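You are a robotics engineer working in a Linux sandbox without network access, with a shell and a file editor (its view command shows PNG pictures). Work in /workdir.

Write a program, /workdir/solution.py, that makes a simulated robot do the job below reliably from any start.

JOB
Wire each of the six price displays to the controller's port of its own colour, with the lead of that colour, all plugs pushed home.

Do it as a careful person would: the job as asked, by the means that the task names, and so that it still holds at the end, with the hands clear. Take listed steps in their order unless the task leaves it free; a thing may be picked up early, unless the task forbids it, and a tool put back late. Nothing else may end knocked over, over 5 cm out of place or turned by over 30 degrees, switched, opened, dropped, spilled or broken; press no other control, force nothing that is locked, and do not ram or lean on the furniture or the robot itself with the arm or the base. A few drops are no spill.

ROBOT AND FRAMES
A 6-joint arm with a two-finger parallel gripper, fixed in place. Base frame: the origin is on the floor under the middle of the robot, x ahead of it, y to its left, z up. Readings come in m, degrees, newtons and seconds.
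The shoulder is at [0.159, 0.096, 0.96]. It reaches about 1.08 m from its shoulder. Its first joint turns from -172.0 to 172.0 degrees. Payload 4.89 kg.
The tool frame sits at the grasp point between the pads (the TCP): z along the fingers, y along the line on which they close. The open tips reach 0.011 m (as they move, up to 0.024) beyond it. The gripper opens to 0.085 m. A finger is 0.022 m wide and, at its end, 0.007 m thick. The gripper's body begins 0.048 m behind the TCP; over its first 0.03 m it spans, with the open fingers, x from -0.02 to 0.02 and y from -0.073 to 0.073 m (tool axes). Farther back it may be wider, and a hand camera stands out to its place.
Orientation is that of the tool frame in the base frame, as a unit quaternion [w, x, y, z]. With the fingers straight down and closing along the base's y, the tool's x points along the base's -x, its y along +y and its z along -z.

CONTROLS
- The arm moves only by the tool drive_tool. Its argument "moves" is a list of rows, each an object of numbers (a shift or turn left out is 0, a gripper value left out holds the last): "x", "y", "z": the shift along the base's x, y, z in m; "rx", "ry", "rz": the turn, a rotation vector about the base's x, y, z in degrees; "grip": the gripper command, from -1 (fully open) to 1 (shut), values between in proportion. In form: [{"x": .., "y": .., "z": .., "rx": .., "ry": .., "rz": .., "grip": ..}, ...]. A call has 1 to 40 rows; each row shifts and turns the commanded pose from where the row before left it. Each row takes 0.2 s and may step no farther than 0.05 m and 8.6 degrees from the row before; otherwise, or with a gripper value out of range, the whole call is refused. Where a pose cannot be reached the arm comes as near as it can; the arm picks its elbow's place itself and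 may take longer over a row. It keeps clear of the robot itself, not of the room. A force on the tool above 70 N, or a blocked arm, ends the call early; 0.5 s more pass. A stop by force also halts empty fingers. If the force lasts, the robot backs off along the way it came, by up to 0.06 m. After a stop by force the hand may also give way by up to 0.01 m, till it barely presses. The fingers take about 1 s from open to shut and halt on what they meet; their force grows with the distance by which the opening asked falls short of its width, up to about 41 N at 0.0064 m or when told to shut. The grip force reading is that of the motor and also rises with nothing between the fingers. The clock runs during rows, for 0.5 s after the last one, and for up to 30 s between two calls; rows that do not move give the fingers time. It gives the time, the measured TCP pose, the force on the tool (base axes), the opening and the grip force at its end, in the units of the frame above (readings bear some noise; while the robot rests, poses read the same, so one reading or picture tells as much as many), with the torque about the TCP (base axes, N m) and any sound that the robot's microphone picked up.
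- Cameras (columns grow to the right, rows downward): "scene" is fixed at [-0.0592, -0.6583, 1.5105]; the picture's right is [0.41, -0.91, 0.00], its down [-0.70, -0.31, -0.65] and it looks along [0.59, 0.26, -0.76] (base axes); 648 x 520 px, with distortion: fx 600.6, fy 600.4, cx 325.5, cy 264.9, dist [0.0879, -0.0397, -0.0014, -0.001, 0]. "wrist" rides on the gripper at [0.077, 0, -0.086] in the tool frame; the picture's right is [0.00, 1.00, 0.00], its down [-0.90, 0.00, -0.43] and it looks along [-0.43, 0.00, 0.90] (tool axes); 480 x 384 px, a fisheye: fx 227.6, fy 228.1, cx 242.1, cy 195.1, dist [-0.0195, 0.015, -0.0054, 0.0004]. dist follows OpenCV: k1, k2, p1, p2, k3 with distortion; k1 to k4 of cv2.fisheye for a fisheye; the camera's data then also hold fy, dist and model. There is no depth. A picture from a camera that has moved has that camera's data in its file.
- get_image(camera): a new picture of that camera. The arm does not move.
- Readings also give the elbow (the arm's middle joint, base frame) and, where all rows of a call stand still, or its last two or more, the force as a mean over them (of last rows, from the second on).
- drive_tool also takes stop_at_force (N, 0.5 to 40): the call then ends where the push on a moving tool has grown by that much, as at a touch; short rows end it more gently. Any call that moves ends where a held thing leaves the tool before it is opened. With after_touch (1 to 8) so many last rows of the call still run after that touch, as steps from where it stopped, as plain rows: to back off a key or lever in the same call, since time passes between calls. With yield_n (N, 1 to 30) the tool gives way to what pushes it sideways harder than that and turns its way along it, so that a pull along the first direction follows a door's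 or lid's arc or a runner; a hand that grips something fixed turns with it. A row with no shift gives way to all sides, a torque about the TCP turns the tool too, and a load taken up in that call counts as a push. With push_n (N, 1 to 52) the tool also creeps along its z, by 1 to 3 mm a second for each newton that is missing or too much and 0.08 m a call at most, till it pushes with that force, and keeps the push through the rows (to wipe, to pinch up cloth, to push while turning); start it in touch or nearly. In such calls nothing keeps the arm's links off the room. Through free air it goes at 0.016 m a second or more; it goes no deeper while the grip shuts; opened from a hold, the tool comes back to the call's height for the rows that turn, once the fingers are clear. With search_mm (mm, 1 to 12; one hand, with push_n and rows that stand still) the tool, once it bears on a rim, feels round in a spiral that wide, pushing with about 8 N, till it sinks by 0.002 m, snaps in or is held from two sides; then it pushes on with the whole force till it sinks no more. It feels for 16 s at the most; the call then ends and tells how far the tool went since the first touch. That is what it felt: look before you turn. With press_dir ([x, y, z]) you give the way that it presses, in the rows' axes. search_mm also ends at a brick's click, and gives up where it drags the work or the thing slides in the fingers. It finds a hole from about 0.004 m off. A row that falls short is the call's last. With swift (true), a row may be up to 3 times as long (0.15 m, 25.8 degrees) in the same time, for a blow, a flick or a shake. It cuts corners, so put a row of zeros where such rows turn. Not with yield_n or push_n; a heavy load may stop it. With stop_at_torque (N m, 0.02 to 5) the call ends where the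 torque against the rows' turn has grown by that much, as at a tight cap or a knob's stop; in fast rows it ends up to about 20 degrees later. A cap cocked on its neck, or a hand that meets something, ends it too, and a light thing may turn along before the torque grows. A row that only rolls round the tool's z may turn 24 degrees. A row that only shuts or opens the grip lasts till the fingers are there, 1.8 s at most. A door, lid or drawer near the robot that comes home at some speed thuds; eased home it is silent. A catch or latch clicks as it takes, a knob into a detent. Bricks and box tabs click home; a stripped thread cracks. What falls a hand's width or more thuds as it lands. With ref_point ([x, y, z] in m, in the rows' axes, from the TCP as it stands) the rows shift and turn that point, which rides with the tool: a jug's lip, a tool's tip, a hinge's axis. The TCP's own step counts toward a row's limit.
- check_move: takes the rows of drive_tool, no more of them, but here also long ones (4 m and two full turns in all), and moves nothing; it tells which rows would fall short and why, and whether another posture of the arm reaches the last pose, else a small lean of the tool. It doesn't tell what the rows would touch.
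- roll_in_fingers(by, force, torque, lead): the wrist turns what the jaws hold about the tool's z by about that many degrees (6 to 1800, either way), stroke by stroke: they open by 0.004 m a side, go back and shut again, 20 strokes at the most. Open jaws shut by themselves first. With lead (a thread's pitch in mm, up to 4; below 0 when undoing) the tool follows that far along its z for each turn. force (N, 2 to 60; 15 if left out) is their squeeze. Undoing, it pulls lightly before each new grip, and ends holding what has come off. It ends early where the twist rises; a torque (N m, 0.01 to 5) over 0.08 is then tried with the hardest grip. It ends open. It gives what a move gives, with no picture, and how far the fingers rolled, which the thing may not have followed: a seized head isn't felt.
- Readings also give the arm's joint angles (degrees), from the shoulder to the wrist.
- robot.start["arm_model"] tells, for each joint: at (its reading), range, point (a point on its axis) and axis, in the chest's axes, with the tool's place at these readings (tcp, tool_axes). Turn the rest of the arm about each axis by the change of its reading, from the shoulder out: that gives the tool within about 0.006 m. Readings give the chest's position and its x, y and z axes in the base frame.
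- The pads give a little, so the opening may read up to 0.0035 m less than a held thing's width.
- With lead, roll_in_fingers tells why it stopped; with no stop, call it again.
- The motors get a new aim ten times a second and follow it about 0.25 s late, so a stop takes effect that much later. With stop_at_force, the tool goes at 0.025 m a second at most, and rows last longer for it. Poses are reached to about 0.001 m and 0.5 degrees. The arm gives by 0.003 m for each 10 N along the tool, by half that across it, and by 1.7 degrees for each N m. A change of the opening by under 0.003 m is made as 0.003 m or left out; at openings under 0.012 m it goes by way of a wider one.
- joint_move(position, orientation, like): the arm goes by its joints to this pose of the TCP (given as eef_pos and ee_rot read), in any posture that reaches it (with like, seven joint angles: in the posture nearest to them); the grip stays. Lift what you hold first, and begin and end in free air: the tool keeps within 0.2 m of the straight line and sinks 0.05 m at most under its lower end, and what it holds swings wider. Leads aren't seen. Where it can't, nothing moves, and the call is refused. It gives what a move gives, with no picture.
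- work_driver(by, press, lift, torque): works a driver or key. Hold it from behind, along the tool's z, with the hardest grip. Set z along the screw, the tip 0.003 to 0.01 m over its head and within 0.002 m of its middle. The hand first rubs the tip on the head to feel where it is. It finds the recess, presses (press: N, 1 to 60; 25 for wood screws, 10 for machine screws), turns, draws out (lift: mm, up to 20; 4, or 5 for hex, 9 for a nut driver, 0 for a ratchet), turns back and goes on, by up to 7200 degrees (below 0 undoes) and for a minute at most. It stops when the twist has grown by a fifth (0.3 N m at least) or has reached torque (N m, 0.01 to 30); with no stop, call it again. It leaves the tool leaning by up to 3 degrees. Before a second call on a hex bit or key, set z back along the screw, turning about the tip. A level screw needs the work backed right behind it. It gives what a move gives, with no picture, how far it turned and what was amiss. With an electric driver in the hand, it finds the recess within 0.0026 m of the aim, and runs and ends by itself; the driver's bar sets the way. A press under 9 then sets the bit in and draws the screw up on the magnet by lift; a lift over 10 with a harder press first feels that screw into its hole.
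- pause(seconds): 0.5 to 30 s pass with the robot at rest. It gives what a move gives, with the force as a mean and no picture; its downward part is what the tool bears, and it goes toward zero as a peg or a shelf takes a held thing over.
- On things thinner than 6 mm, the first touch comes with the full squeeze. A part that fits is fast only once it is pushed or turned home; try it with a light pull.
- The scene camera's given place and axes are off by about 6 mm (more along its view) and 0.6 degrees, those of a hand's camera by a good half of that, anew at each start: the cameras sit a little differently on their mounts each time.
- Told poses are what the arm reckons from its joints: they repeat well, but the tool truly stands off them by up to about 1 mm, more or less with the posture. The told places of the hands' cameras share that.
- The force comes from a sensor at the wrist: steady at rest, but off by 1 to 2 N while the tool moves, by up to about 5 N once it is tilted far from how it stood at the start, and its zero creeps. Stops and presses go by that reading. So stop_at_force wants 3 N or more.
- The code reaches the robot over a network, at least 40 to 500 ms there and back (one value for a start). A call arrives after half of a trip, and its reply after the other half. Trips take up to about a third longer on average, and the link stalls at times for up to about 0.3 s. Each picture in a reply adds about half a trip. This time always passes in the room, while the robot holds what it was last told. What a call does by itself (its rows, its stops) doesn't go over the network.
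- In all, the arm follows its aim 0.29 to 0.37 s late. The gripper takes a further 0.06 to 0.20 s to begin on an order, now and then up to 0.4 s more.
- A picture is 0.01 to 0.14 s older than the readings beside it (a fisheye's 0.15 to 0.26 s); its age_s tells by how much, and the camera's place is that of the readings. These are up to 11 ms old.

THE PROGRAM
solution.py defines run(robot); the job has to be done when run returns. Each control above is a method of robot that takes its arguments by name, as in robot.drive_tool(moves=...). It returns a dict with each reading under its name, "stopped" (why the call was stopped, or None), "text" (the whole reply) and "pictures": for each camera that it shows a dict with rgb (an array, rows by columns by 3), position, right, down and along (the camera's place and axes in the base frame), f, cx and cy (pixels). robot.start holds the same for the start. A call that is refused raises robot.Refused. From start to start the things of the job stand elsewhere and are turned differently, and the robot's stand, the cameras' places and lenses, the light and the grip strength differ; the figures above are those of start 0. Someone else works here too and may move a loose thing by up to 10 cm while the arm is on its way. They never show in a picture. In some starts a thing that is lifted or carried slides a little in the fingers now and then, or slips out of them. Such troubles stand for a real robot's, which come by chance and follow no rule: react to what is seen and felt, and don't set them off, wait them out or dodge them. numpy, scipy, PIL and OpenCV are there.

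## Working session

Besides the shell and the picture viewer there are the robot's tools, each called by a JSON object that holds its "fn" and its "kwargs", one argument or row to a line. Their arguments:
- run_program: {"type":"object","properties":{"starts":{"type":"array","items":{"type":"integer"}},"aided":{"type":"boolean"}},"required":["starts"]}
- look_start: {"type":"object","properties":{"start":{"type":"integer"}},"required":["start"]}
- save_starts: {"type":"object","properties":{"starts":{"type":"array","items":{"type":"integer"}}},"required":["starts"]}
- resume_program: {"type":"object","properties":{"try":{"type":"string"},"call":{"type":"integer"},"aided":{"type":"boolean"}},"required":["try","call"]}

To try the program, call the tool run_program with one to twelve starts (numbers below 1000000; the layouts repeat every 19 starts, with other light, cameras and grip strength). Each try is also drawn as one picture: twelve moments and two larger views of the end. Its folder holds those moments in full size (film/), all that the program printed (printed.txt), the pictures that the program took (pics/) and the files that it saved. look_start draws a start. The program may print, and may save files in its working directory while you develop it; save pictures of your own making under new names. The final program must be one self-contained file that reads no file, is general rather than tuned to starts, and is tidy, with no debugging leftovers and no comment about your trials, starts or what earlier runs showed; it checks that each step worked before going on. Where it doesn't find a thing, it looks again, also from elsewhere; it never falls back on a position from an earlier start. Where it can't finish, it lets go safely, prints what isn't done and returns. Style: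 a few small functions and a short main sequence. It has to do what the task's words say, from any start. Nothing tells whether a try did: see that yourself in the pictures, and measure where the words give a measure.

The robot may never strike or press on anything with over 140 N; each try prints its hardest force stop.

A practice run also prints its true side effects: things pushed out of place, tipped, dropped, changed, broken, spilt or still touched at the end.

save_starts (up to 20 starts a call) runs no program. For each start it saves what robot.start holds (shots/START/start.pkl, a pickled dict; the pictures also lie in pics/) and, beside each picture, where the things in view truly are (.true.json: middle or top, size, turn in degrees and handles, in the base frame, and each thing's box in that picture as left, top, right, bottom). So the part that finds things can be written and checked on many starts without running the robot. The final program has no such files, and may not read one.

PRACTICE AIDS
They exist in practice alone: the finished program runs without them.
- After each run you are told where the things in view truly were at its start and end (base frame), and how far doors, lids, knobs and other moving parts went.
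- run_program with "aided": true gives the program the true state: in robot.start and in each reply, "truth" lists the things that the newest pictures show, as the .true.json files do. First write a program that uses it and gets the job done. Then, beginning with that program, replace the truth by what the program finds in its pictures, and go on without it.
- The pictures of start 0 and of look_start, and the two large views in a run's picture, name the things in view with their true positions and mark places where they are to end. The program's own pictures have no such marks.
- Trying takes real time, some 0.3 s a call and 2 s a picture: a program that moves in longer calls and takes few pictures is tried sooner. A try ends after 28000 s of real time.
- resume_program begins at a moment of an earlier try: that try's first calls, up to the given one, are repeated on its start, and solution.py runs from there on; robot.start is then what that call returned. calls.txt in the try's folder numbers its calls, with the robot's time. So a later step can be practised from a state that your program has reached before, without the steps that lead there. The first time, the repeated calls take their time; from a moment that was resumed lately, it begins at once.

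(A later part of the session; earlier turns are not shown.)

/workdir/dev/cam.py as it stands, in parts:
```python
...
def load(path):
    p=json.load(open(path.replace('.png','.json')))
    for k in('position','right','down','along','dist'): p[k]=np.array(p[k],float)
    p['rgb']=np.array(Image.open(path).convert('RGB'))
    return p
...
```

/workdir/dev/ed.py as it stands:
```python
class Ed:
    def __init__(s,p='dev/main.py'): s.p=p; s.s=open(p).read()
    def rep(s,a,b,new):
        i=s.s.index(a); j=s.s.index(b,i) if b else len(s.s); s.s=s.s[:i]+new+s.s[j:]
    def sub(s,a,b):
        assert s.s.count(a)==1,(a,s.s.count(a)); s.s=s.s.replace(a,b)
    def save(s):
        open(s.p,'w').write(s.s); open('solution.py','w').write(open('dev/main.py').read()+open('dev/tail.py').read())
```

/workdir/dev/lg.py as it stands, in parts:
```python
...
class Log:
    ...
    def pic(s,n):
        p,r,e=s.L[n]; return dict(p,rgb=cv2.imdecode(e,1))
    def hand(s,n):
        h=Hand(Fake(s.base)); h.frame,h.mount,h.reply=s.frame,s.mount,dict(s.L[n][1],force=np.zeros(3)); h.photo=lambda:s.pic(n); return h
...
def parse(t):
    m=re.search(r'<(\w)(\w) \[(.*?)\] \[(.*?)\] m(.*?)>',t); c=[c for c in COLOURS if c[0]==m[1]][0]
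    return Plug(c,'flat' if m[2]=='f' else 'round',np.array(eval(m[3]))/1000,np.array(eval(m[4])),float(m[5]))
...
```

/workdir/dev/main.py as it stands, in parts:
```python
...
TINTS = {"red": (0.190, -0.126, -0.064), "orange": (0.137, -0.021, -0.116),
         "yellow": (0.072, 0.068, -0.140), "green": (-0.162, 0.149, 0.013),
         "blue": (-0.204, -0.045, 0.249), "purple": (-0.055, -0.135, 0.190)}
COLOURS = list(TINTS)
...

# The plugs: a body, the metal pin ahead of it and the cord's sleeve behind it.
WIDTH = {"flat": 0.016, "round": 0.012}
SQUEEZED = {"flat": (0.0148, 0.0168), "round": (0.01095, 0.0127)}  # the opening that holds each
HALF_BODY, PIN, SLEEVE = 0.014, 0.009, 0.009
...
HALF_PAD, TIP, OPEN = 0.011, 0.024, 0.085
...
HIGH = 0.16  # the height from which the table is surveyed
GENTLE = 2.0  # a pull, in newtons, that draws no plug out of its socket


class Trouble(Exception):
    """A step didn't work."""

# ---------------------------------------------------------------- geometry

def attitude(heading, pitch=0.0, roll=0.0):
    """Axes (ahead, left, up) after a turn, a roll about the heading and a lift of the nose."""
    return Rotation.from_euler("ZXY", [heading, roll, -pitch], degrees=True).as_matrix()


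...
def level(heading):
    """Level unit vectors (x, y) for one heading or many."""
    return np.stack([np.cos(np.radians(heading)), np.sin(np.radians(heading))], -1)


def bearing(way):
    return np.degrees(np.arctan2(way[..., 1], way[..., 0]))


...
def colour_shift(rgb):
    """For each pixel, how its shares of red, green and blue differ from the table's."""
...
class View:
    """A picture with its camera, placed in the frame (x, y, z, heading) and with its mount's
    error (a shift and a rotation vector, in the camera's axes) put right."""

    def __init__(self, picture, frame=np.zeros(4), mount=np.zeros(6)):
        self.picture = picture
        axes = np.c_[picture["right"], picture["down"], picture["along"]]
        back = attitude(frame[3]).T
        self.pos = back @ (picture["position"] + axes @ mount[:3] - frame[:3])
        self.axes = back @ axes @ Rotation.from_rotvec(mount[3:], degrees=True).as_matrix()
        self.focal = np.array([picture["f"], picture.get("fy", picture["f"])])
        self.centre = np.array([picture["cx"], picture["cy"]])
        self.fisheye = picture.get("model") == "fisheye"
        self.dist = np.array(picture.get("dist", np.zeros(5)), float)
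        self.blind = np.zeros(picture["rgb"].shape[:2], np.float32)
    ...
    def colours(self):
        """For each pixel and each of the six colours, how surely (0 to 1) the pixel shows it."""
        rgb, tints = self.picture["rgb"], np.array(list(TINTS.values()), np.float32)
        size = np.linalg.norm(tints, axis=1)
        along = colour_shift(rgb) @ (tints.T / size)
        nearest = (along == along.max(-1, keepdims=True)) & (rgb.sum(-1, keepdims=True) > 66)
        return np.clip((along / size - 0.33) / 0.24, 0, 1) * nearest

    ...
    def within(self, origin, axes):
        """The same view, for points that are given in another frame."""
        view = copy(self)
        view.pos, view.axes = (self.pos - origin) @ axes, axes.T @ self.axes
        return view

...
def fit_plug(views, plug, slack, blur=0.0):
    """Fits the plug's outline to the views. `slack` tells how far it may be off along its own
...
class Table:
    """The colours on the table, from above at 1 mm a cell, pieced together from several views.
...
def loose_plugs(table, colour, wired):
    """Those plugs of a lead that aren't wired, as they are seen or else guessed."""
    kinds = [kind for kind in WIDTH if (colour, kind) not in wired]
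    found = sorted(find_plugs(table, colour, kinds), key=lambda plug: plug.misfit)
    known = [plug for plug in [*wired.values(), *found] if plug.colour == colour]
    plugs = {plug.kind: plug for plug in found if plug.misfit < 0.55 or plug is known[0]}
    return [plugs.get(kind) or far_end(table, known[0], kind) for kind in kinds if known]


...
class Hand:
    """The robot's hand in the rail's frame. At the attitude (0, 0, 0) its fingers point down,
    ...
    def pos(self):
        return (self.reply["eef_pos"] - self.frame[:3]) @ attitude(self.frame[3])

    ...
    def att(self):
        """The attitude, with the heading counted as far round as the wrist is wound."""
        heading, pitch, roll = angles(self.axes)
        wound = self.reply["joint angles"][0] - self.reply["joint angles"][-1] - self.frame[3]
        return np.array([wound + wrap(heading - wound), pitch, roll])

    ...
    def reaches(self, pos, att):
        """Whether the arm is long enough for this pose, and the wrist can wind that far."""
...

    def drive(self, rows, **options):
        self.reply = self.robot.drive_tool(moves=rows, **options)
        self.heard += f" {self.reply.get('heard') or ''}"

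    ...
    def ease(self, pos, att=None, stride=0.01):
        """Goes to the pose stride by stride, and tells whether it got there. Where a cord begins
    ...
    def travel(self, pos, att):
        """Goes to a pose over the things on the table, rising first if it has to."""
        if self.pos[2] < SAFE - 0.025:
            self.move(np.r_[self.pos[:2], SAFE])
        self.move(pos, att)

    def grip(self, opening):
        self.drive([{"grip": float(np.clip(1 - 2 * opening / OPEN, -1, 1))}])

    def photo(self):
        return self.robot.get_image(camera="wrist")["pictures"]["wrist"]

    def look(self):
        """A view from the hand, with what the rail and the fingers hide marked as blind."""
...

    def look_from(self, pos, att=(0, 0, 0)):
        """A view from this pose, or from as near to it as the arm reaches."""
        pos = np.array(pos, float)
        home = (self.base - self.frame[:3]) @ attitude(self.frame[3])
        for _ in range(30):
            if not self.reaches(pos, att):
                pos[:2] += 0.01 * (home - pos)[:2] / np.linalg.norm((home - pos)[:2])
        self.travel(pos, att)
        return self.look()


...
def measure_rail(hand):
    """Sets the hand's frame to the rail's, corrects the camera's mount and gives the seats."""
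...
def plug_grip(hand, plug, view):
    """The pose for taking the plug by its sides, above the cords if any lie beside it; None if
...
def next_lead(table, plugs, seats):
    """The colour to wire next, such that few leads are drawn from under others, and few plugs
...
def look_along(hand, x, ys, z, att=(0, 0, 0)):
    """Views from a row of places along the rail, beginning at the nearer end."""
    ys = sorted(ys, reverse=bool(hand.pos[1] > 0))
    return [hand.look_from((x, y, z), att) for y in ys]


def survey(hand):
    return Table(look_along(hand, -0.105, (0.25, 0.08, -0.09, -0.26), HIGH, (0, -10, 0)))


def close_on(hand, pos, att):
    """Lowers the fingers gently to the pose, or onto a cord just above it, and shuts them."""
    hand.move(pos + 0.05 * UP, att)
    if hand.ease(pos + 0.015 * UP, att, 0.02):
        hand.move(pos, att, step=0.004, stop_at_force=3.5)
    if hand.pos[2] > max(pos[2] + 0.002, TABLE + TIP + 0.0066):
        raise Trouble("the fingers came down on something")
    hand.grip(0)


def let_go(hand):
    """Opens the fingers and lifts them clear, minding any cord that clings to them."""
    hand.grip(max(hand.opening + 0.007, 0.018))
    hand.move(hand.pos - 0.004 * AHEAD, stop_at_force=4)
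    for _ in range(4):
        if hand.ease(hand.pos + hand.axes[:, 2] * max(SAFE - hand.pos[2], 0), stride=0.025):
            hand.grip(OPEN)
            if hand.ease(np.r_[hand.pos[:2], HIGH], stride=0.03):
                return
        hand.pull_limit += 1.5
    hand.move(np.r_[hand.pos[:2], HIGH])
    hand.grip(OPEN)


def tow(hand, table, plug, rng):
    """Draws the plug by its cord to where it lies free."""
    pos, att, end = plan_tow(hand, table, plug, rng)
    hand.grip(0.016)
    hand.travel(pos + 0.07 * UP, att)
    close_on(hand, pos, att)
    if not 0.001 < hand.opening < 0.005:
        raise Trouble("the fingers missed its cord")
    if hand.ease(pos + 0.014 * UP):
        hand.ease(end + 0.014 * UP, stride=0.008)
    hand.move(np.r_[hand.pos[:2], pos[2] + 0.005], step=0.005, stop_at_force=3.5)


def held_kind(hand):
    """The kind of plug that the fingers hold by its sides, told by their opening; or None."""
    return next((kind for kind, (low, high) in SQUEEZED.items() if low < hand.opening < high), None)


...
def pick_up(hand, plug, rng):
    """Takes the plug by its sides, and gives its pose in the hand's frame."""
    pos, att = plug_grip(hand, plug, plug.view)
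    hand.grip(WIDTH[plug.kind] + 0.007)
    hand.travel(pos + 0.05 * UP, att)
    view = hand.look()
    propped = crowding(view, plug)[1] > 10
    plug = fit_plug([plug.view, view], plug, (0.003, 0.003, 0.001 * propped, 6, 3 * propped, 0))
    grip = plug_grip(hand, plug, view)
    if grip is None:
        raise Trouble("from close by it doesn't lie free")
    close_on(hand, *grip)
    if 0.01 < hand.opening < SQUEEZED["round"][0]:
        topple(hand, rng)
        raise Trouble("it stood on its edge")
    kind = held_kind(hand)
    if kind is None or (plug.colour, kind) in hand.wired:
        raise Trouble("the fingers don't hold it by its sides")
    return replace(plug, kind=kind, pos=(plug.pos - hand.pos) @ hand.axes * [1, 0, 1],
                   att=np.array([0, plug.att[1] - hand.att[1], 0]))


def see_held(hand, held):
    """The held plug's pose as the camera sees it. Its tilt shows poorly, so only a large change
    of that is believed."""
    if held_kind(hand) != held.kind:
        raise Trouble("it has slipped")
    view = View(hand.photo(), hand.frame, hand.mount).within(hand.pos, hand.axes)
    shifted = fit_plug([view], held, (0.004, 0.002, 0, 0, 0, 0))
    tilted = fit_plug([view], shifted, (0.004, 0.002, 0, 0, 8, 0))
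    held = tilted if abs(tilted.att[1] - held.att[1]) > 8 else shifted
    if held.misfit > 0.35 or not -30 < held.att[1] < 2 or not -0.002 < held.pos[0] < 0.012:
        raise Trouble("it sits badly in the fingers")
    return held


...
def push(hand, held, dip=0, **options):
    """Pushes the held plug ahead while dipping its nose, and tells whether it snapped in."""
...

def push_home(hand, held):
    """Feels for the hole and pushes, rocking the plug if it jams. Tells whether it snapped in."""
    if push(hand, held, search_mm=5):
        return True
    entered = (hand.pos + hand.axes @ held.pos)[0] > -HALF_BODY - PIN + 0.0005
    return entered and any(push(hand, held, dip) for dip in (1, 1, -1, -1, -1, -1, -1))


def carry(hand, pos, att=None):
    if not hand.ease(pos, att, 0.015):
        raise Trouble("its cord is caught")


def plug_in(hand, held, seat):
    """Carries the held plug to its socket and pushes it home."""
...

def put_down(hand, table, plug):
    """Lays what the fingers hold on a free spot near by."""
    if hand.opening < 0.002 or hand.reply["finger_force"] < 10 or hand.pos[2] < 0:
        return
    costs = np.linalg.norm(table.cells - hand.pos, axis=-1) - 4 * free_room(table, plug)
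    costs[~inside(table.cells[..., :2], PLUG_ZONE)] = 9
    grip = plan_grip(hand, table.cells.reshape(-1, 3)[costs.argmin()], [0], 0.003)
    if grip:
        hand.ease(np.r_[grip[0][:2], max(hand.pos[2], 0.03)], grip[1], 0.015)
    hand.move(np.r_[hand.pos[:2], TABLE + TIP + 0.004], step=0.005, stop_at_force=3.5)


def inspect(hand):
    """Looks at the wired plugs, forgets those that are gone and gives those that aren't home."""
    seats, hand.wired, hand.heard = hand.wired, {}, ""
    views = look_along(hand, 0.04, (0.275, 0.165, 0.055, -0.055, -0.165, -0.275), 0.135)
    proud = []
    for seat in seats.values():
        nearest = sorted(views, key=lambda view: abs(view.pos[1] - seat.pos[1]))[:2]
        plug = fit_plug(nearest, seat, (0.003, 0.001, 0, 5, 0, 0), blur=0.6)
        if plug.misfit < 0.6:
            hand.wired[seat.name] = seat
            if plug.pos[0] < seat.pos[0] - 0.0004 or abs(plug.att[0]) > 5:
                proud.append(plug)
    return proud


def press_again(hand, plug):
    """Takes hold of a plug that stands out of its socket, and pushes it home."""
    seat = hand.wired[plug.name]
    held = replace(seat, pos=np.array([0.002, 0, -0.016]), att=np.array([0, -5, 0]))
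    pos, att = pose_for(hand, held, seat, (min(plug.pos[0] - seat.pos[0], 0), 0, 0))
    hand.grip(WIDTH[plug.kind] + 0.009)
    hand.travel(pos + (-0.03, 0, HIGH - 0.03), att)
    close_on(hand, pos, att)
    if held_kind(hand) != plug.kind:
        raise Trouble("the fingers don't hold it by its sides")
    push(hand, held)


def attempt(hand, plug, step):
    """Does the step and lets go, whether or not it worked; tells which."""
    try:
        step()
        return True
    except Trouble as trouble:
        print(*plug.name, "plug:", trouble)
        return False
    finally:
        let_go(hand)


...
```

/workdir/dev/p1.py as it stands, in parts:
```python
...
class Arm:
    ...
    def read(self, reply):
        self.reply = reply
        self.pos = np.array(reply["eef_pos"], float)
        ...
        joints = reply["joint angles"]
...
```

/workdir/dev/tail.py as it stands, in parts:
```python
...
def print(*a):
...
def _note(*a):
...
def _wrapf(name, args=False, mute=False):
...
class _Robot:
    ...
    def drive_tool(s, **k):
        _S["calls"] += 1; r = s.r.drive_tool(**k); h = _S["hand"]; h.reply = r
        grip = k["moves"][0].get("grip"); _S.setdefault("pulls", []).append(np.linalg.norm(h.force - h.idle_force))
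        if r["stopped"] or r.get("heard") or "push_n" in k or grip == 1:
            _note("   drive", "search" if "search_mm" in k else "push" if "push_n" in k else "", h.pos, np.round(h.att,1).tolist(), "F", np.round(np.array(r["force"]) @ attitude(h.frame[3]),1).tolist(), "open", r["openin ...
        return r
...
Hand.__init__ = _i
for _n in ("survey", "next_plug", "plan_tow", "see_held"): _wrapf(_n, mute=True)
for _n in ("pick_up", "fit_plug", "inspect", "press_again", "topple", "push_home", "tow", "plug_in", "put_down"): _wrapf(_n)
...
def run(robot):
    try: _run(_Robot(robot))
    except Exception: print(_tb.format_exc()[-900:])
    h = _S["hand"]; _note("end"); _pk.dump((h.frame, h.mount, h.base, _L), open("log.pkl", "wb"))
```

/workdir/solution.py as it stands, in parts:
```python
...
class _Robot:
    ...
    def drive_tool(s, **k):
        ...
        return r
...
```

```bash
cd /workdir && cat > dev/t8.py <<'E'
import sys; sys.path.insert(0,'dev')
from lg import *
import glob, main
def colours(view,dim):
    rgb, tints = view.picture["rgb"], np.array(list(TINTS.values()), np.float32)
    size = np.linalg.norm(tints, axis=1)
    along = colour_shift(rgb) @ (tints.T / size)
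    nearest = (along == along.max(-1, keepdims=True)) & (rgb.sum(-1, keepdims=True) > dim)
    return np.clip((along / size - 0.33) / 0.24, 0, 1) * nearest
for d in sorted(glob.glob('runs/01[47]_*')):
    g=Log(d); held=None; R=[]
    for l in g.lines:
        if 'pick_up ->' in l: held=parse(l)
        if 'see_held' in l:
            n=int(l.split('|')[0])
            if n not in g.L: continue
            h=g.hand(n); r=[np.median(g.pic(n)['rgb'][80:150,200:280].sum(-1))]
            for dim in (66,45,30,0):
                view=View(g.pic(n),g.frame,g.mount).within(h.pos,h.axes); view.colours=colours(view,dim)
                a=fit_plug([view],held,(0.004,0.002,0,0,0,0)); r+=[a.misfit,(a.pos[0]-held.pos[0])*1000]
            R.append(r)
    R=np.array(R); print(d[5:],'wood',np.median(R[:,0]),'max misfit',R[:,1::2].max(0),'dx',R[:,2::2].mean(0),R[:,2::2].std(0))
for k in range(19):
    s=pickle.load(open(f'shots/{k}/start.pkl','rb')); im=s['pictures']['wrist']['rgb']; print(k,int(np.median(im[40:200,120:360].sum(-1))),int(np.median(im[330:380,60:140].sum(-1))),end='; ')
E
python3 dev/t8.py
```

```text
014_start0 wood 389.75 max misfit [0.097 0.096 0.098 0.098] dx [0.49  0.478 0.477 0.477] [0.955 0.951 0.95  0.95 ]
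014_start2 wood 452.5 max misfit [0.123 0.124 0.124 0.124] dx [0.454 0.473 0.473 0.473] [0.433 0.443 0.443 0.443]
014_start3 wood 451.5 max misfit [0.169 0.136 0.136 0.136] dx [0.942 0.928 0.927 0.927] [0.462 0.463 0.462 0.462]
014_start9 wood 436.5 max misfit [0.228 0.108 0.108 0.11 ] dx [0.566 0.56  0.561 0.561] [0.403 0.404 0.404 0.404]
017_start1 wood 468.5 max misfit [0.086 0.086 0.086 0.086] dx [0.733 0.732 0.732 0.732] [0.605 0.605 0.605 0.605]
017_start10 wood 392.0 max misfit [0.149 0.161 0.161 0.162] dx [0.74  0.737 0.737 0.737] [0.562 0.558 0.558 0.558]
017_start11 wood 445.0 max misfit [0.463 0.114 0.114 0.114] dx [0.652 0.649 0.649 0.649] [0.498 0.497 0.497 0.497]
017_start12 wood 373.0 max misfit [0.363 0.134 0.13  0.131] dx [0.714 0.717 0.716 0.721] [0.531 0.536 0.53  0.534]
017_start7 wood 476.0 max misfit [0.116 0.116 0.116 0.116] dx [0.983 0.988 0.988 0.988] [0.403 0.403 0.403 0.403]
017_start8 wood 441.0 max misfit [0.129 0.13  0.13  0.13 ] dx [0.542 0.542 0.542 0.542] [0.519 0.519 0.519 0.519]
0 445 101; 1 513 115; 2 419 87; 3 431 102; 4 497 105; 5 346 71; 6 529 101; 7 576 138; 8 480 106; 9 467 126; 10 367 85; 11 488 87; 12 428 88; 13 511 119; 14 460 99; 15 561 118; 16 482 116; 17 422 89; 18 542 164; 
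```

```bash
cd /workdir && python3 - <<'E'
import re,glob,numpy as np
for d in sorted(glob.glob('runs/01[47]_*')):
    L=open(d+'/log.txt').read().split('\n'); idx=[i for i,l in enumerate(L) if ' inspect ->' in l]
    if not idx: continue
    i=idx[-1]; out=[]
    for l in L[i-12:i]:
        m=re.search(r'fit_plug -> <(\w\w) \[(.*?),.*?\] \[(.*?),.* m(.*)>',l)
        if m: out.append((m[1],float(m[2])+14,float(m[3]),float(m[4])))
    print(d[5:],' '.join(f'{a}{b:.1f}/{c:.0f}/{m:.2f}' for a,b,c,m in sorted(out)))
E
python3 --version
```

```text
014_start2 bf0.5/1/0.03 br0.6/-1/0.03 gf0.7/-1/0.03 gr0.3/-0/0.02 of0.4/-0/0.06 or0.3/-0/0.02 pf0.6/-1/0.03 pr0.4/-0/0.03 rf-0.1/2/0.03 rr0.2/0/0.03 yf0.4/-1/0.08 yr0.2/1/0.04
014_start3 bf0.6/1/0.03 br0.1/0/0.04 gf1.0/-1/0.04 gr0.3/-1/0.02 of0.4/-0/0.05 or0.2/0/0.03 pf0.9/-0/0.04 pr-0.1/-0/0.02 rf0.8/0/0.04 rr0.2/0/0.03 yf0.6/-1/0.03 yr0.1/-1/0.07
014_start9 bf1.0/1/0.04 br1.1/-0/0.02 gf1.3/-0/0.03 gr0.3/-1/0.02 of0.9/0/0.04 or0.3/0/0.03 pf1.0/0/0.03 pr0.4/-0/0.03 rf1.0/0/0.02 rr0.1/0/0.03 yf0.6/-1/0.03 yr0.2/0/0.03
017_start1 bf1.0/0/0.02 br1.0/-0/0.03 gf1.0/-1/0.04 gr0.5/-0/0.03 of0.6/-1/0.04 or0.1/0/0.03 pf0.7/-0/0.04 pr0.2/-0/0.03 rf0.9/0/0.03 rr0.3/1/0.05 yf0.4/-0/0.03 yr-0.1/-0/0.03
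017_start10 bf0.9/1/0.04 br1.2/-0/0.02 gf1.1/-1/0.04 gr0.0/-0/0.03 of0.4/-1/0.06 or0.3/3/0.04 pf0.8/1/0.03 pr0.1/-1/0.03 rf0.9/0/0.03 rr0.5/0/0.03 yf0.7/-0/0.03 yr0.2/-0/0.04
017_start11 bf0.6/1/0.02 br0.5/-0/0.02 gf1.1/-0/0.03 gr0.6/0/0.02 of0.5/0/0.04 or0.2/0/0.03 pf-0.2/0/0.02 pr0.4/-2/0.03 rf0.9/0/0.03 rr0.3/3/0.03 yf0.5/-0/0.03 yr0.4/0/0.03
017_start12 bf1.0/-0/0.02 br0.7/-0/0.03 gf0.9/-0/0.04 gr0.3/-0/0.02 of0.8/-0/0.05 or0.2/0/0.02 pf0.9/-0/0.04 pr0.4/-0/0.03 rf0.9/0/0.03 rr0.3/1/0.03 yf0.6/-1/0.03 yr0.3/-0/0.03
017_start7 bf0.8/0/0.06 br-0.1/-1/0.03 gf1.1/0/0.07 gr-0.2/0/0.05 of0.7/-0/0.04 or0.4/1/0.09 pf0.7/0/0.04 pr0.1/-0/0.03 rf0.9/0/0.03 rr1.0/0/0.11 yf0.9/-0/0.03 yr0.5/-0/0.04
017_start8 bf0.9/1/0.04 br0.6/-0/0.02 gf1.2/-1/0.04 gr0.4/-0/0.02 of0.6/-0/0.04 or0.2/0/0.03 pf0.9/-0/0.03 pr-0.1/-1/0.03 rf0.9/0/0.02 rr0.2/1/0.05 yf0.5/-1/0.02 yr0.4/0/0.03
Python 3.13.15
```

```bash
cd /workdir && grep -n "snap" runs/017_start1/log.txt | head -2; sed -n 58,62p runs/017_start1/calls.txt | cut -c1-200; python3 - <<'E'
import pickle
f=pickle.load(open('runs/017_start1/log.pkl','rb'))[0]
open('solution.py','w').write(f'''
import numpy as np
F={f.tolist()}
def run(robot):
    a=np.radians(F[3]); ax=np.array([np.cos(a),np.sin(a),0]); out=[]
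    def step(d):
        r=robot.drive_tool(moves=[dict(zip("xyz",(d*ax).tolist())),{{}},{{}}])
        out.append("%.1f:%.1f%s"%((np.array(r["eef_pos"])-F[:3])@ax*1000,np.array(r["force"])@ax," "+str(r.get("heard"))[:30] if r.get("heard") else ""))
    for k in range(22): step(-0.0003)
    print(" ".join(out)); out=[]
    for k in range(32): step(0.0003)
    print(" ".join(out))
''')
E
```

```text
17:60|92    drive search [-16.5, -16.7, 21.0] (0.1 4 -0.2) F (-2.2 -0 0.6) open 16 snap : it sank and bears again, or is h
38:110|168    drive search [-16.2, -297.7, 20.7] (0 3.6 0.2) F (-2.2 0.4 0) open 11.5 snap : it sank and bears again, or is h
58 80.6 s drive_tool
59 81.9 s drive_tool
60 92.5 s drive_tool
61 93.8 s drive_tool
62 94.9 s drive_tool
```

{"fn": "resume_program", "kwargs": {
  "try": "017_start1",
  "call": 60
}}

```text
start 1: the program ran to its end; ended at 162 s after 54 calls; force stops 0; side effects: pd purple lead flat is still touched; picture: runs/018_start1/film.png
truly, at the start (base frame, m): red lead middle [0.639, -0.415, 0.743]; red flat plug middle [0.682, -0.529, 0.745], turned -169.0 degrees; red round plug middle [0.638, -0.537, 0.746], turned -169.0 degrees; orange lead middle [0.619, -0.301, 0.74]; orange flat plug middle [0.631, -0.421, 0.745], turned 176.0 degrees; orange round plug middle [0.587, -0.418, 0.746], turned 175.0 degrees; yellow lead middle [0.401, -0.379, 0.742]; yellow flat plug middle [0.468, -0.479, 0.745], turned -156.0 degrees; yellow round plug middle [0.428, -0.497, 0.746], turned -156.0 degrees; green lead middle [0.2, -0.354, 0.742]; green flat plug middle [0.232, -0.471, 0.745], turned -175.0 degrees; green round plug middle [0.189, -0.475, 0.746], turned -175.0 degrees; blue lead middle [0.5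, -0.43, 0.742]; blue flat plug middle [0.539, -0.544, 0.745], turned -172.0 degrees; blue round plug middle [0.495, -0.551, 0.746], turned -172.0 degrees; purple lead middle [0.322, -0.43, 0.742]
truly, at the end (base frame, m): red lead middle [0.639, -0.415, 0.743]; red flat plug middle [0.682, -0.529, 0.745], turned -169.0 degrees; red round plug middle [0.638, -0.537, 0.746], turned -169.0 degrees; orange lead middle [0.619, -0.301, 0.74]; orange flat plug middle [0.631, -0.421, 0.745], turned 176.0 degrees; orange round plug middle [0.587, -0.418, 0.746], turned 175.0 degrees; yellow lead middle [0.401, -0.379, 0.742]; yellow flat plug middle [0.468, -0.479, 0.745], turned -156.0 degrees; yellow round plug middle [0.428, -0.497, 0.746], turned -156.0 degrees; green lead middle [0.2, -0.354, 0.742]; green flat plug middle [0.232, -0.471, 0.745], turned -175.0 degrees; green round plug middle [0.189, -0.475, 0.746], turned -175.0 degrees; blue lead middle [0.5, -0.43, 0.742]; blue flat plug middle [0.539, -0.544, 0.745], turned -172.0 degrees; blue round plug middle [0.495, -0.551, 0.746], turned -172.0 degrees; purple lead middle [0.41, -0.471, 0.752]
-16.6:-1.1 -16.6:-0.8 -16.6:-1.2 -16.7:2.3 -16.7:2.3 -16.7:2.6 -16.7:2.4 -16.8:6.2 -16.8:6.0 -16.8:6.0 -16.8:5.7 -17.1:8.2 -17.2:8.0 -17.2:7.9 -17.6:8.0 -18.3:8.3 -18.3:8.0 -18.8:8.2 -19.3:8.2 -19.4:7.6 -19.8:8.3 -19.9:7.9
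-19.9:7.9 -19.9:7.8 -19.9:6.8 -19.9:6.8 -19.9:3.7 -19.9:3.5 -19.8:3.1 -19.8:-0.0 -19.8:-0.1 -19.8:0.1 -19.8:-0.2 -19.7:-3.0 -19.7:-3.3 -19.7:-3.0 -19.7:-7.2 -19.7:-7.0 -19.7:-6.9 -19.7:-7.2 -19.0:-8.1 -19.0:-7.9 -19.0:-8.3 -18.5:-7.9 -18.6:-8.0 -18.1:-7.7 -18.1:-8.1 -17.6:-7.8 -17.6:-7.9 -17.4:-8.0 -17.4:-8.0 -16.6:-9.5 -16.6:-9.5 -16.6:-9.6
```

{"fn": "resume_program", "kwargs": {
  "try": "017_start1",
  "call": 110
}}

```text
start 1: the program ran to its end; ended at 238 s after 54 calls; force stops 0; side effects: pd purple lead round is still touched; picture: runs/019_start1/film.png
truly, at the start (base frame, m): red lead middle [0.639, -0.415, 0.743]; red flat plug middle [0.682, -0.529, 0.745], turned -169.0 degrees; red round plug middle [0.638, -0.537, 0.746], turned -169.0 degrees; orange lead middle [0.619, -0.301, 0.74]; orange flat plug middle [0.631, -0.421, 0.745], turned 176.0 degrees; orange round plug middle [0.587, -0.418, 0.746], turned 175.0 degrees; yellow lead middle [0.401, -0.379, 0.742]; yellow flat plug middle [0.468, -0.479, 0.745], turned -156.0 degrees; yellow round plug middle [0.428, -0.497, 0.746], turned -156.0 degrees; green lead middle [0.2, -0.354, 0.742]; green flat plug middle [0.232, -0.471, 0.745], turned -175.0 degrees; green round plug middle [0.189, -0.475, 0.746], turned -175.0 degrees; blue lead middle [0.5, -0.43, 0.742]; blue flat plug middle [0.539, -0.544, 0.745], turned -172.0 degrees; blue round plug middle [0.495, -0.551, 0.746], turned -172.0 degrees; purple lead middle [0.322, -0.43, 0.742]
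truly, at the end (base frame, m): red lead middle [0.639, -0.415, 0.743]; red flat plug middle [0.682, -0.529, 0.745], turned -169.0 degrees; red round plug middle [0.638, -0.537, 0.746], turned -169.0 degrees; orange lead middle [0.619, -0.301, 0.74]; orange flat plug middle [0.631, -0.421, 0.745], turned 176.0 degrees; orange round plug middle [0.587, -0.418, 0.746], turned 175.0 degrees; yellow lead middle [0.401, -0.379, 0.742]; yellow flat plug middle [0.468, -0.479, 0.745], turned -156.0 degrees; yellow round plug middle [0.428, -0.497, 0.746], turned -156.0 degrees; green lead middle [0.2, -0.354, 0.742]; green flat plug middle [0.232, -0.471, 0.745], turned -175.0 degrees; green round plug middle [0.189, -0.475, 0.746], turned -175.0 degrees; blue lead middle [0.5, -0.43, 0.742]; blue flat plug middle [0.539, -0.544, 0.745], turned -172.0 degrees; blue round plug middle [0.495, -0.551, 0.746], turned -172.0 degrees; purple lead middle [0.309, -0.515, 0.758]
-16.2:-1.2 -16.2:-0.9 -16.2:-1.1 -16.3:2.4 -16.3:2.5 -16.3:2.6 -16.3:2.3 -16.3:6.8 -16.3:6.4 -16.3:6.8 -16.3:6.6 -16.9:7.7 -16.9:7.9 -16.9:7.8 -17.7:7.4 -17.7:7.6 -18.7:7.9 -18.7:8.1 -18.7:7.6 -19.4:7.8 -19.4:7.9 -19.5:7.9
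-19.5:7.9 -19.5:7.8 -19.5:7.6 -19.5:7.5 -19.4:3.8 -19.4:3.8 -19.4:3.7 -19.4:3.4 -19.4:0.1 -19.4:0.4 -19.4:-0.0 -19.4:0.3 -19.3:-3.2 -19.3:-3.1 -19.3:-3.4 -19.2:-7.7 -19.2:-7.5 -19.2:-7.7 -19.2:-7.6 -18.1:-8.6 -18.1:-8.3 -18.1:-8.2 -17.0:-8.3 -16.9:-8.3 -16.9:-8.3 -16.9:-8.3 -16.1:-8.4 -16.1:-8.5 -16.1:-8.4 -16.0:-10.8 -16.0:-10.7 -16.0:-10.6
```

```bash
cd /workdir && python3 dev/ed.py; python3 - <<'E'
import sys; sys.path.insert(0,'dev')
from lg import *
import glob
for d in sorted(glob.glob('runs/01[47]_*')):
    L=open(d+'/log.txt').read().split('\n'); ins={}; fin={}; insp=[]
    for i,l in enumerate(L):
        if 'see_held ->' in l: held=parse(l); k=0
        if 'drive search' in l or 'drive push' in l: k+=1
        if ' snap' in l:
            m=re.search(r'\[(.*?)\] \((.*?)\)',l); pos=np.array(eval(m[1]))/1000; att=np.array([float(x) for x in m[2].split()])
            ins[held.colour[0]+held.kind[0]]=((pos+attitude(*att)@held.pos)*1000,att[1]+held.att[1],k,held.pos[2]*1000)
        if ' inspect ->' in l:
            for q in L[i-12:i]:
                m=re.search(r'fit_plug -> <(\w\w) \[(.*?), .*, 0.0\] \[(.*?),.* m(.*)>',q)
                if m: fin.setdefault(m[1],[]).append(round(float(m[2])+14,1))
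    print(d[5:],' '.join(f"{n}:{ins[n][0][0]+14:.1f}{'P%d'%ins[n][2] if ins[n][2]>1 else ''}{'H' if ins[n][3]<-22 else ''}>{'/'.join(map(str,fin.get(n,[])))}" for n in sorted(ins)))
E
```

```text
014_start0 bf:0.2H> br:1.6H> of:-0.2> or:0.8> pf:-0.1> pr:1.6> rf:-0.2H> rr:1.2> yf:-1.1>
014_start2 bf:0.9>0.4/0.5 br:1.0>0.4/0.6 gf:0.8>0.5/0.7 gr:1.2>0.2/0.3 of:-0.3>0.7/0.4 or:0.4>0.5/0.3 pf:0.7>0.7/0.6 pr:2.2H>0.3/0.4 rf:-0.2>0.0/-0.1 rr:5.2P5H>-0.6/0.2 yf:-0.8>0.4/0.4 yr:0.8>-0.1/0.2
014_start3 bf:1.0>0.6 br:1.4>0.1 gf:1.4H>1.0 gr:1.1>0.3 of:-0.0>0.4 or:0.5>0.2 pf:0.4>0.9 pr:1.2>-0.1 rf:0.9H>0.8 rr:0.9>0.2 yf:-0.5>0.6 yr:2.9P8>0.1
014_start9 bf:0.4H>1.0 br:3.3P7H>1.1 gf:0.8>1.3 gr:1.3>0.3 of:-0.6>0.9 or:0.5>0.3 pf:0.4>1.0 pr:1.7>0.4 rf:-0.3>1.0 rr:0.5>0.1 yf:-0.5>0.6 yr:0.5>0.2
017_start1 bf:1.1>1.0 br:1.5>1.0 gf:0.4>1.0 gr:1.5>0.5 of:-0.6>0.6 or:0.5>0.1 pf:0.7>0.7 pr:1.8>0.2 rf:-0.0>0.9 rr:0.2>0.3 yf:-1.0>0.4 yr:-0.0>-0.1
017_start10 bf:3.6>1.4/0.9 br:2.3>1.2/0.9/1.1/1.2 gf:1.0>1.3/0.9/1.3/1.1 gr:1.8>0.7/0.7/0.4/0.0 of:-0.1>-0.4/0.4/-0.5/0.4 or:0.8>0.3/0.4/0.4/0.3 pf:1.1>1.2/0.7/0.9/0.8 pr:2.3>0.2/0.6/0.3/0.1 rf:-0.4>1.0/0.9/1.2/0.9 rr:1.5>0.6/0.4/0.8/0.5 yf:-0.7>0.6/0.4/0.7/0.7 yr:0.4>0.4/0.1/0.3/0.2
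017_start11 bf:0.7>0.6 br:1.2>0.5 gf:1.1>1.1 gr:1.7>0.6 of:-0.4>0.5 or:1.0>0.2 pf:1.0>-0.2 pr:0.9>0.4 rf:0.3>0.9 rr:0.6>0.3 yf:-0.6>0.5 yr:0.8>0.4
017_start12 bf:0.5>0.8/1.0 br:1.9>0.3/0.7 gf:2.4P4>0.9 gr:1.5>0.3 of:0.0>0.4/0.8 or:0.8>0.5/0.2 pf:0.4>0.9 pr:1.8>0.4 rf:0.0>0.7/0.9 rr:1.2>0.4/0.3 yf:0.2>0.6 yr:0.6>0.3
017_start7 bf:0.9>0.7/0.8 br:1.1>0.4/-0.1 gf:0.9>1.1 gr:1.4>-0.2 of:-0.0>0.7 or:0.9>0.5/0.4 pf:1.2>0.7 pr:1.3H>0.1 rf:0.6>0.6/0.9 rr:1.4>0.4/1.0 yf:0.2>0.9 yr:1.0>0.5
017_start8 bf:0.6>0.9 br:1.5>0.6 gf:-0.2>1.2 gr:1.9>0.4 of:-0.3>0.6 or:0.4>0.2 pf:-0.4>0.9 pr:1.7>-0.1 rf:0.5>0.9 rr:0.5>0.2 yf:-0.7H>0.5 yr:0.9>0.4
```

```bash
cd /workdir && python3 - <<'E'
import pickle
f=pickle.load(open('runs/017_start1/log.pkl','rb'))[0]
open('solution.py','w').write(f'''
import numpy as np
F={f.tolist()}
def run(robot):
    a=np.radians(F[3]); ax=np.array([np.cos(a),np.sin(a),0]); X=[0,0]
    def step(d):
        r=robot.drive_tool(moves=[dict(zip("xyz",(d*ax).tolist())),{{}}])
        X[:]=(np.array(r["eef_pos"])-F[:3])@ax*1000,np.array(r["force"])@ax
        return r.get("heard")
    for c in range(6):
        out=[]
        for k in range(20):
            x=X[0]; h=step(-0.0007-0.00005*c)
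            if h: out.append("%s between %.1f and %.1f"%(h,x,X[0])); break
        for k in range(60):
            x=X[0]; h=step(0.0003+0.00007*c)
            if h: out.append("%s between %.2f and %.2f"%(h,x,X[0]))
            if X[1]<-15: out.append("bottom %.2f"%X[0]); break
        print(out)
''')
E
```

```text
(no output)
```

{"fn": "resume_program", "kwargs": {
  "try": "017_start1",
  "call": 60
}}

```text
start 1: the program ran to its end; ended at 380 s after 263 calls; force stops 0; side effects: pd purple lead flat is still touched; picture: runs/020_start1/film.png
truly, at the start (base frame, m): red lead middle [0.639, -0.415, 0.743]; red flat plug middle [0.682, -0.529, 0.745], turned -169.0 degrees; red round plug middle [0.638, -0.537, 0.746], turned -169.0 degrees; orange lead middle [0.619, -0.301, 0.74]; orange flat plug middle [0.631, -0.421, 0.745], turned 176.0 degrees; orange round plug middle [0.587, -0.418, 0.746], turned 175.0 degrees; yellow lead middle [0.401, -0.379, 0.742]; yellow flat plug middle [0.468, -0.479, 0.745], turned -156.0 degrees; yellow round plug middle [0.428, -0.497, 0.746], turned -156.0 degrees; green lead middle [0.2, -0.354, 0.742]; green flat plug middle [0.232, -0.471, 0.745], turned -175.0 degrees; green round plug middle [0.189, -0.475, 0.746], turned -175.0 degrees; blue lead middle [0.5, -0.43, 0.742]; blue flat plug middle [0.539, -0.544, 0.745], turned -172.0 degrees; blue round plug middle [0.495, -0.551, 0.746], turned -172.0 degrees; purple lead middle [0.322, -0.43, 0.742]
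truly, at the end (base frame, m): red lead middle [0.639, -0.415, 0.743]; red flat plug middle [0.682, -0.529, 0.745], turned -169.0 degrees; red round plug middle [0.638, -0.537, 0.746], turned -169.0 degrees; orange lead middle [0.619, -0.301, 0.74]; orange flat plug middle [0.631, -0.421, 0.745], turned 176.0 degrees; orange round plug middle [0.587, -0.418, 0.746], turned 175.0 degrees; yellow lead middle [0.401, -0.379, 0.742]; yellow flat plug middle [0.468, -0.479, 0.745], turned -156.0 degrees; yellow round plug middle [0.428, -0.497, 0.746], turned -156.0 degrees; green lead middle [0.2, -0.354, 0.742]; green flat plug middle [0.232, -0.471, 0.745], turned -175.0 degrees; green round plug middle [0.189, -0.475, 0.746], turned -175.0 degrees; blue lead middle [0.5, -0.43, 0.742]; blue flat plug middle [0.539, -0.544, 0.745], turned -172.0 degrees; blue round plug middle [0.495, -0.551, 0.746], turned -172.0 degrees; purple lead middle [0.413, -0.47, 0.751]
['pop between -20.3 and -24.0', 'snap between -20.59 and -17.59', 'bottom -16.09']
['pop between -20.4 and -24.3', 'snap between -20.39 and -17.59', 'bottom -16.19']
['pop between -20.5 and -24.3', 'bottom -20.29']
['snap between -20.29 and -17.49', 'bottom -16.19']
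['pop between -20.0 and -24.0', 'snap between -20.59 and -17.59', 'bottom -16.19']
['pop between -19.9 and -23.9', 'bottom -20.09']
```

```bash
cd /workdir && cp dev/main.py dev/main_017.py && python3 - <<'E'
import sys; sys.path.insert(0,'dev')
from ed import Ed
e=Ed()
# dark plugs in the fingers
e.sub('''    error (a shift and a rotation vector, in the camera's axes) put right."""

    def __init__(self, picture, frame=np.zeros(4), mount=np.zeros(6)):
        self.picture = picture
''','''    error (a shift and a rotation vector, in the camera's axes) put right. Pixels whose red,
    green and blue sum to less than `black` show no colour."""

    def __init__(self, picture, frame=np.zeros(4), mount=np.zeros(6), black=66):
        self.picture, self.black = picture, black
''')
e.sub('''        nearest = (along == along.max(-1, keepdims=True)) & (rgb.sum(-1, keepdims=True) > 66)
        return np.clip((along / size - 0.33) / 0.24, 0, 1) * nearest''','''        nearest, lit = along == along.max(-1, keepdims=True), rgb.sum(-1) > self.black
        return np.clip((along / size - 0.33) / 0.24, 0, 1) * nearest * lit[..., None]''')
e.sub("View(hand.photo(), hand.frame, hand.mount).within","View(hand.photo(), hand.frame, hand.mount, black=25).within")
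# reach
e.rep('    def look_from(self','# ------','''    def look_from(self, pos, att):
        self.travel(self.nearest(pos, att), att)
        return self.look()


''')
e.sub('''    def drive(self, rows, **options):''','''    def nearest(self, pos, att):
        """This place, or one as far towards the arm's base as it takes to reach it."""
        pos = np.array(pos, float)
        inward = level(bearing((self.base - self.frame[:3]) @ attitude(self.frame[3]) - pos))
        for step in np.arange(0, 0.2, 0.01):
            if self.reaches(pos + step * np.r_[inward, 0], att):
                return pos + step * np.r_[inward, 0]
        return pos

    def drive(self, rows, **options):''')
e.sub("if hand.ease(np.r_[hand.pos[:2], HIGH], stride=0.03):","if hand.ease(hand.nearest([*hand.pos[:2], HIGH], hand.att), stride=0.03):")
e.rep('def survey(hand):','def close_on','')
e.sub("# The plugs: a body","""# Rows of places (x, and each y) from which it surveys the table.
SURVEY_ROWS = [(-0.105, (0.25, 0.08, -0.09, -0.26)), (-0.17, (0.32, 0.165, 0, -0.175, -0.34))]

# The plugs: a body""")
e.sub('''    if 0.01 < hand.opening < SQUEEZED["round"][0]:''','''    if 0.01 < hand.opening < SQUEEZED["round"][0] and (plug.colour, "flat") not in hand.wired:''')
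e.rep('def push_home','def carry','''def push_home(hand, held):
    """Feels for the hole and pushes, rocking the plug if it jams. Tells whether it snapped in,
    and then pushes it on to the bottom."""
    snapped = push(hand, held, search_mm=5)
    entered = (hand.pos + hand.axes @ held.pos)[0] > -HALF_BODY - PIN + 0.0005
    for dip in (1, 1, -1, -1, -1, -1, -1):
        if entered and not snapped and held_kind(hand) == held.kind:
            snapped = push(hand, held, dip)
    if snapped and held_kind(hand) == held.kind:
        push(hand, held)
    return snapped


''')
e.rep('def inspect(hand):','def press_again','''def inspect(hand):
    """Looks at the wired plugs and forgets those that are gone. Gives those that sit askew, or
    stand out from their seats or from the others of their kind."""
    seats, hand.wired, hand.heard = hand.wired, {}, ""
    views = look_along(hand, 0.04, (0.275, 0.165, 0.055, -0.055, -0.165, -0.275), 0.135)
    plugs = []
    for seat in seats.values():
        nearest = sorted(views, key=lambda view: abs(view.pos[1] - seat.pos[1]))[:2]
        plug = fit_plug(nearest, seat, (0.003, 0.001, 0, 5, 0, 0), blur=0.6)
        if plug.misfit < 0.6:
            hand.wired[seat.name] = seat
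            plugs.append(plug)
    usual = {plug.kind: np.median([other.pos[0] for other in plugs if other.kind == plug.kind])
             for plug in plugs}
    return [plug for plug in plugs if abs(plug.att[0]) > 5
            or plug.pos[0] < max(usual[plug.kind], -HALF_BODY) - 0.00055]


''')
e.rep('def attempt(hand',None,'''def attempt(step, hand, plug, *more):
    """Does the step and lets go, whether or not it worked; tells which."""
    try:
        step(hand, plug, *more)
        return True
    except (Trouble, hand.robot.Refused) as trouble:
        print(*plug.name, "plug:", trouble)
        return False
    finally:
        let_go(hand)


# ---------------------------------------------------------------- the job

def check_sockets(hand):
    """Sees to it that the wired plugs are home; gives those that wouldn't go."""
    proud = inspect(hand)
    for _ in range(3):
        for plug in proud:
            hand.pull_limit = GENTLE + 1
            attempt(press_again, hand, plug)
        proud = proud and inspect(hand)
    return [plug.name for plug in proud]


def next_plug(hand, table, seats, colours):
    """Of the best of these leads, the plug that lies free and needn't be carried across its
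    twin; None if none shows."""
    plugs = [plug for colour in colours for plug in loose_plugs(table, colour, hand.wired)]
    if not plugs:
        return None
    colour = next_lead(table, plugs, seats)
    pair = [plug for plug in plugs if plug.colour == colour]

    def drawbacks(plug):
        low, high = sorted((plug.pos[1], seats[plug.name].pos[1]))
        return (plug_grip(hand, plug, plug.view) is None, plug.misfit > DOUBTFUL,
                any(low < twin.pos[1] < high for twin in pair), plug.kind)

    return min(pair, key=drawbacks)


def survey(hand, seats, tries):
    """Looks over the table, from more places if need be, and gives it with the plug to wire
    next. A lead that is begun comes first, unless it has had many more tries than others."""
    begun = {colour for colour, _ in hand.wired}
    ranks = {colour: (tries[colour] // 12, colour not in begun)
             for colour, kind in seats if (colour, kind) not in hand.wired}
    colours = [colour for colour in COLOURS if ranks.get(colour) == min(ranks.values())]
    views = []
    for x, ys in SURVEY_ROWS:
        views += look_along(hand, x, ys, HIGH, (0, -10, 0))
        table = Table(views)
        plug = next_plug(hand, table, seats, colours)
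        if plug and plug.misfit < DOUBTFUL:
            break
    if plug is None:
        raise Trouble(f"no {' or '.join(colours)} plug is in sight")
    return table, plug


def wire(hand, plug, table, seats, rng):
    held = pick_up(hand, plug, rng)
    try:
        plug_in(hand, held, seats[held.name])
    except Trouble:
        put_down(hand, plug, table)
        raise


def wire_all(hand, seats):
    """Wires plug after plug, and gives those that are in but not home. One that can't be taken
    is first drawn into the open, and one that keeps snagging is pulled a little harder."""
    rng, tries, misses, snags = np.random.default_rng(0), Counter(), Counter(), Counter()
    while tries.total() < MOST_TRIES:
        table, plug = survey(hand, seats, tries)
        hand.pull_limit, hand.snagged = GENTLE + min(snags[plug.name], 7), False
        if misses[plug.name] > 1 or not plug_grip(hand, plug, plug.view):
            misses[plug.name] = 0
            attempt(tow, hand, plug, table, rng)
        elif not attempt(wire, hand, plug, table, seats, rng):
            misses[plug.name] += 1
        tries[plug.colour] += 1
        snags[plug.name] += hand.snagged
        if "pop" in hand.heard or hand.pull_limit > GENTLE + 1 or len(hand.wired) == len(seats):
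            proud = check_sockets(hand)
            if len(hand.wired) == len(seats):
                return proud
    return check_sockets(hand)


def run(robot):
    hand, proud = Hand(robot), []
    try:
        hand.grip(OPEN)
        seats = measure_rail(hand)
        proud = wire_all(hand, seats)
    except (Trouble, robot.Refused) as trouble:
        print("Stopped:", trouble)
    for name in product(COLOURS, WIDTH):
        if name not in hand.wired or name in proud:
            print("Not done: the", *name, "plug isn't home in its socket")
''')
e.sub("def tow(hand, table, plug, rng):","def tow(hand, plug, table, rng):")
e.sub("def put_down(hand, table, plug):","def put_down(hand, plug, table):")
e.sub("if plug.misfit < 0.55 or plug is known[0]}","if plug.misfit < DOUBTFUL or plug is known[0]}")
e.sub("GENTLE = 2.0  # a pull, in newtons, that draws no plug out of its socket\n","GENTLE = 2.0  # a pull, in newtons, that draws no plug out of its socket\nDOUBTFUL = 0.55  # the misfit from which on a plug doesn't count as seen\nMOST_TRIES = 80\n")
e.save()
t=open('dev/tail.py').read()
t=t.replace('for _n in ("survey", "next_plug", "plan_tow", "see_held"): _wrapf(_n, mute=True)','for _n in ("next_plug", "plan_tow", "see_held"): _wrapf(_n, mute=True)\n_T = Table.__init__\ndef _t(s, v): _T(s, v); _note("survey ->", len(v))\nTable.__init__ = _t')
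t=t.replace('    except Exception: print(_tb','    except Exception: print(_tb').replace('''    h = _S["hand"]; _note("end")''','''    h = _S["hand"]
    try: Table(look_along(h, *SURVEY_ROWS[0], HIGH, (0, -10, 0)))
    except Exception: pass
    _note("end")''')
open('dev/tail.py','w').write(t); e.save()
E
python3 -m pyflakes dev/main.py; python3 -c "
import sys; sys.path.insert(0,'/workdir'); import solution"; grep -n "def look_along" -A8 dev/main.py; awk 'length>100' dev/main.py | wc -l
```

```text
853:def look_along(hand, x, ys, z, att=(0, 0, 0)):
854-    """Views from a row of places along the rail, beginning at the nearer end."""
855-    ys = sorted(ys, reverse=bool(hand.pos[1] > 0))
856-    return [hand.look_from((x, y, z), att) for y in ys]
857-
858-
859-def close_on(hand, pos, att):
860-    """Lowers the fingers gently to the pose, or onto a cord just above it, and shuts them."""
861-    hand.move(pos + 0.05 * UP, att)
11
python3.13: No module named pyflakes
```

```bash
cd /workdir && python3 - <<'E'
import sys; sys.path.insert(0,'dev')
from ed import Ed
e=Ed()
e.sub('''        proud = wire_all(hand, seats)
''','''        proud = wire_all(hand, seats)
        hand.travel(np.array([-0.1, 0, 0.22]), np.zeros(3))
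''')
e.save()
E
cp solution.py dev/sol021.py
```

```text
(no output)
```

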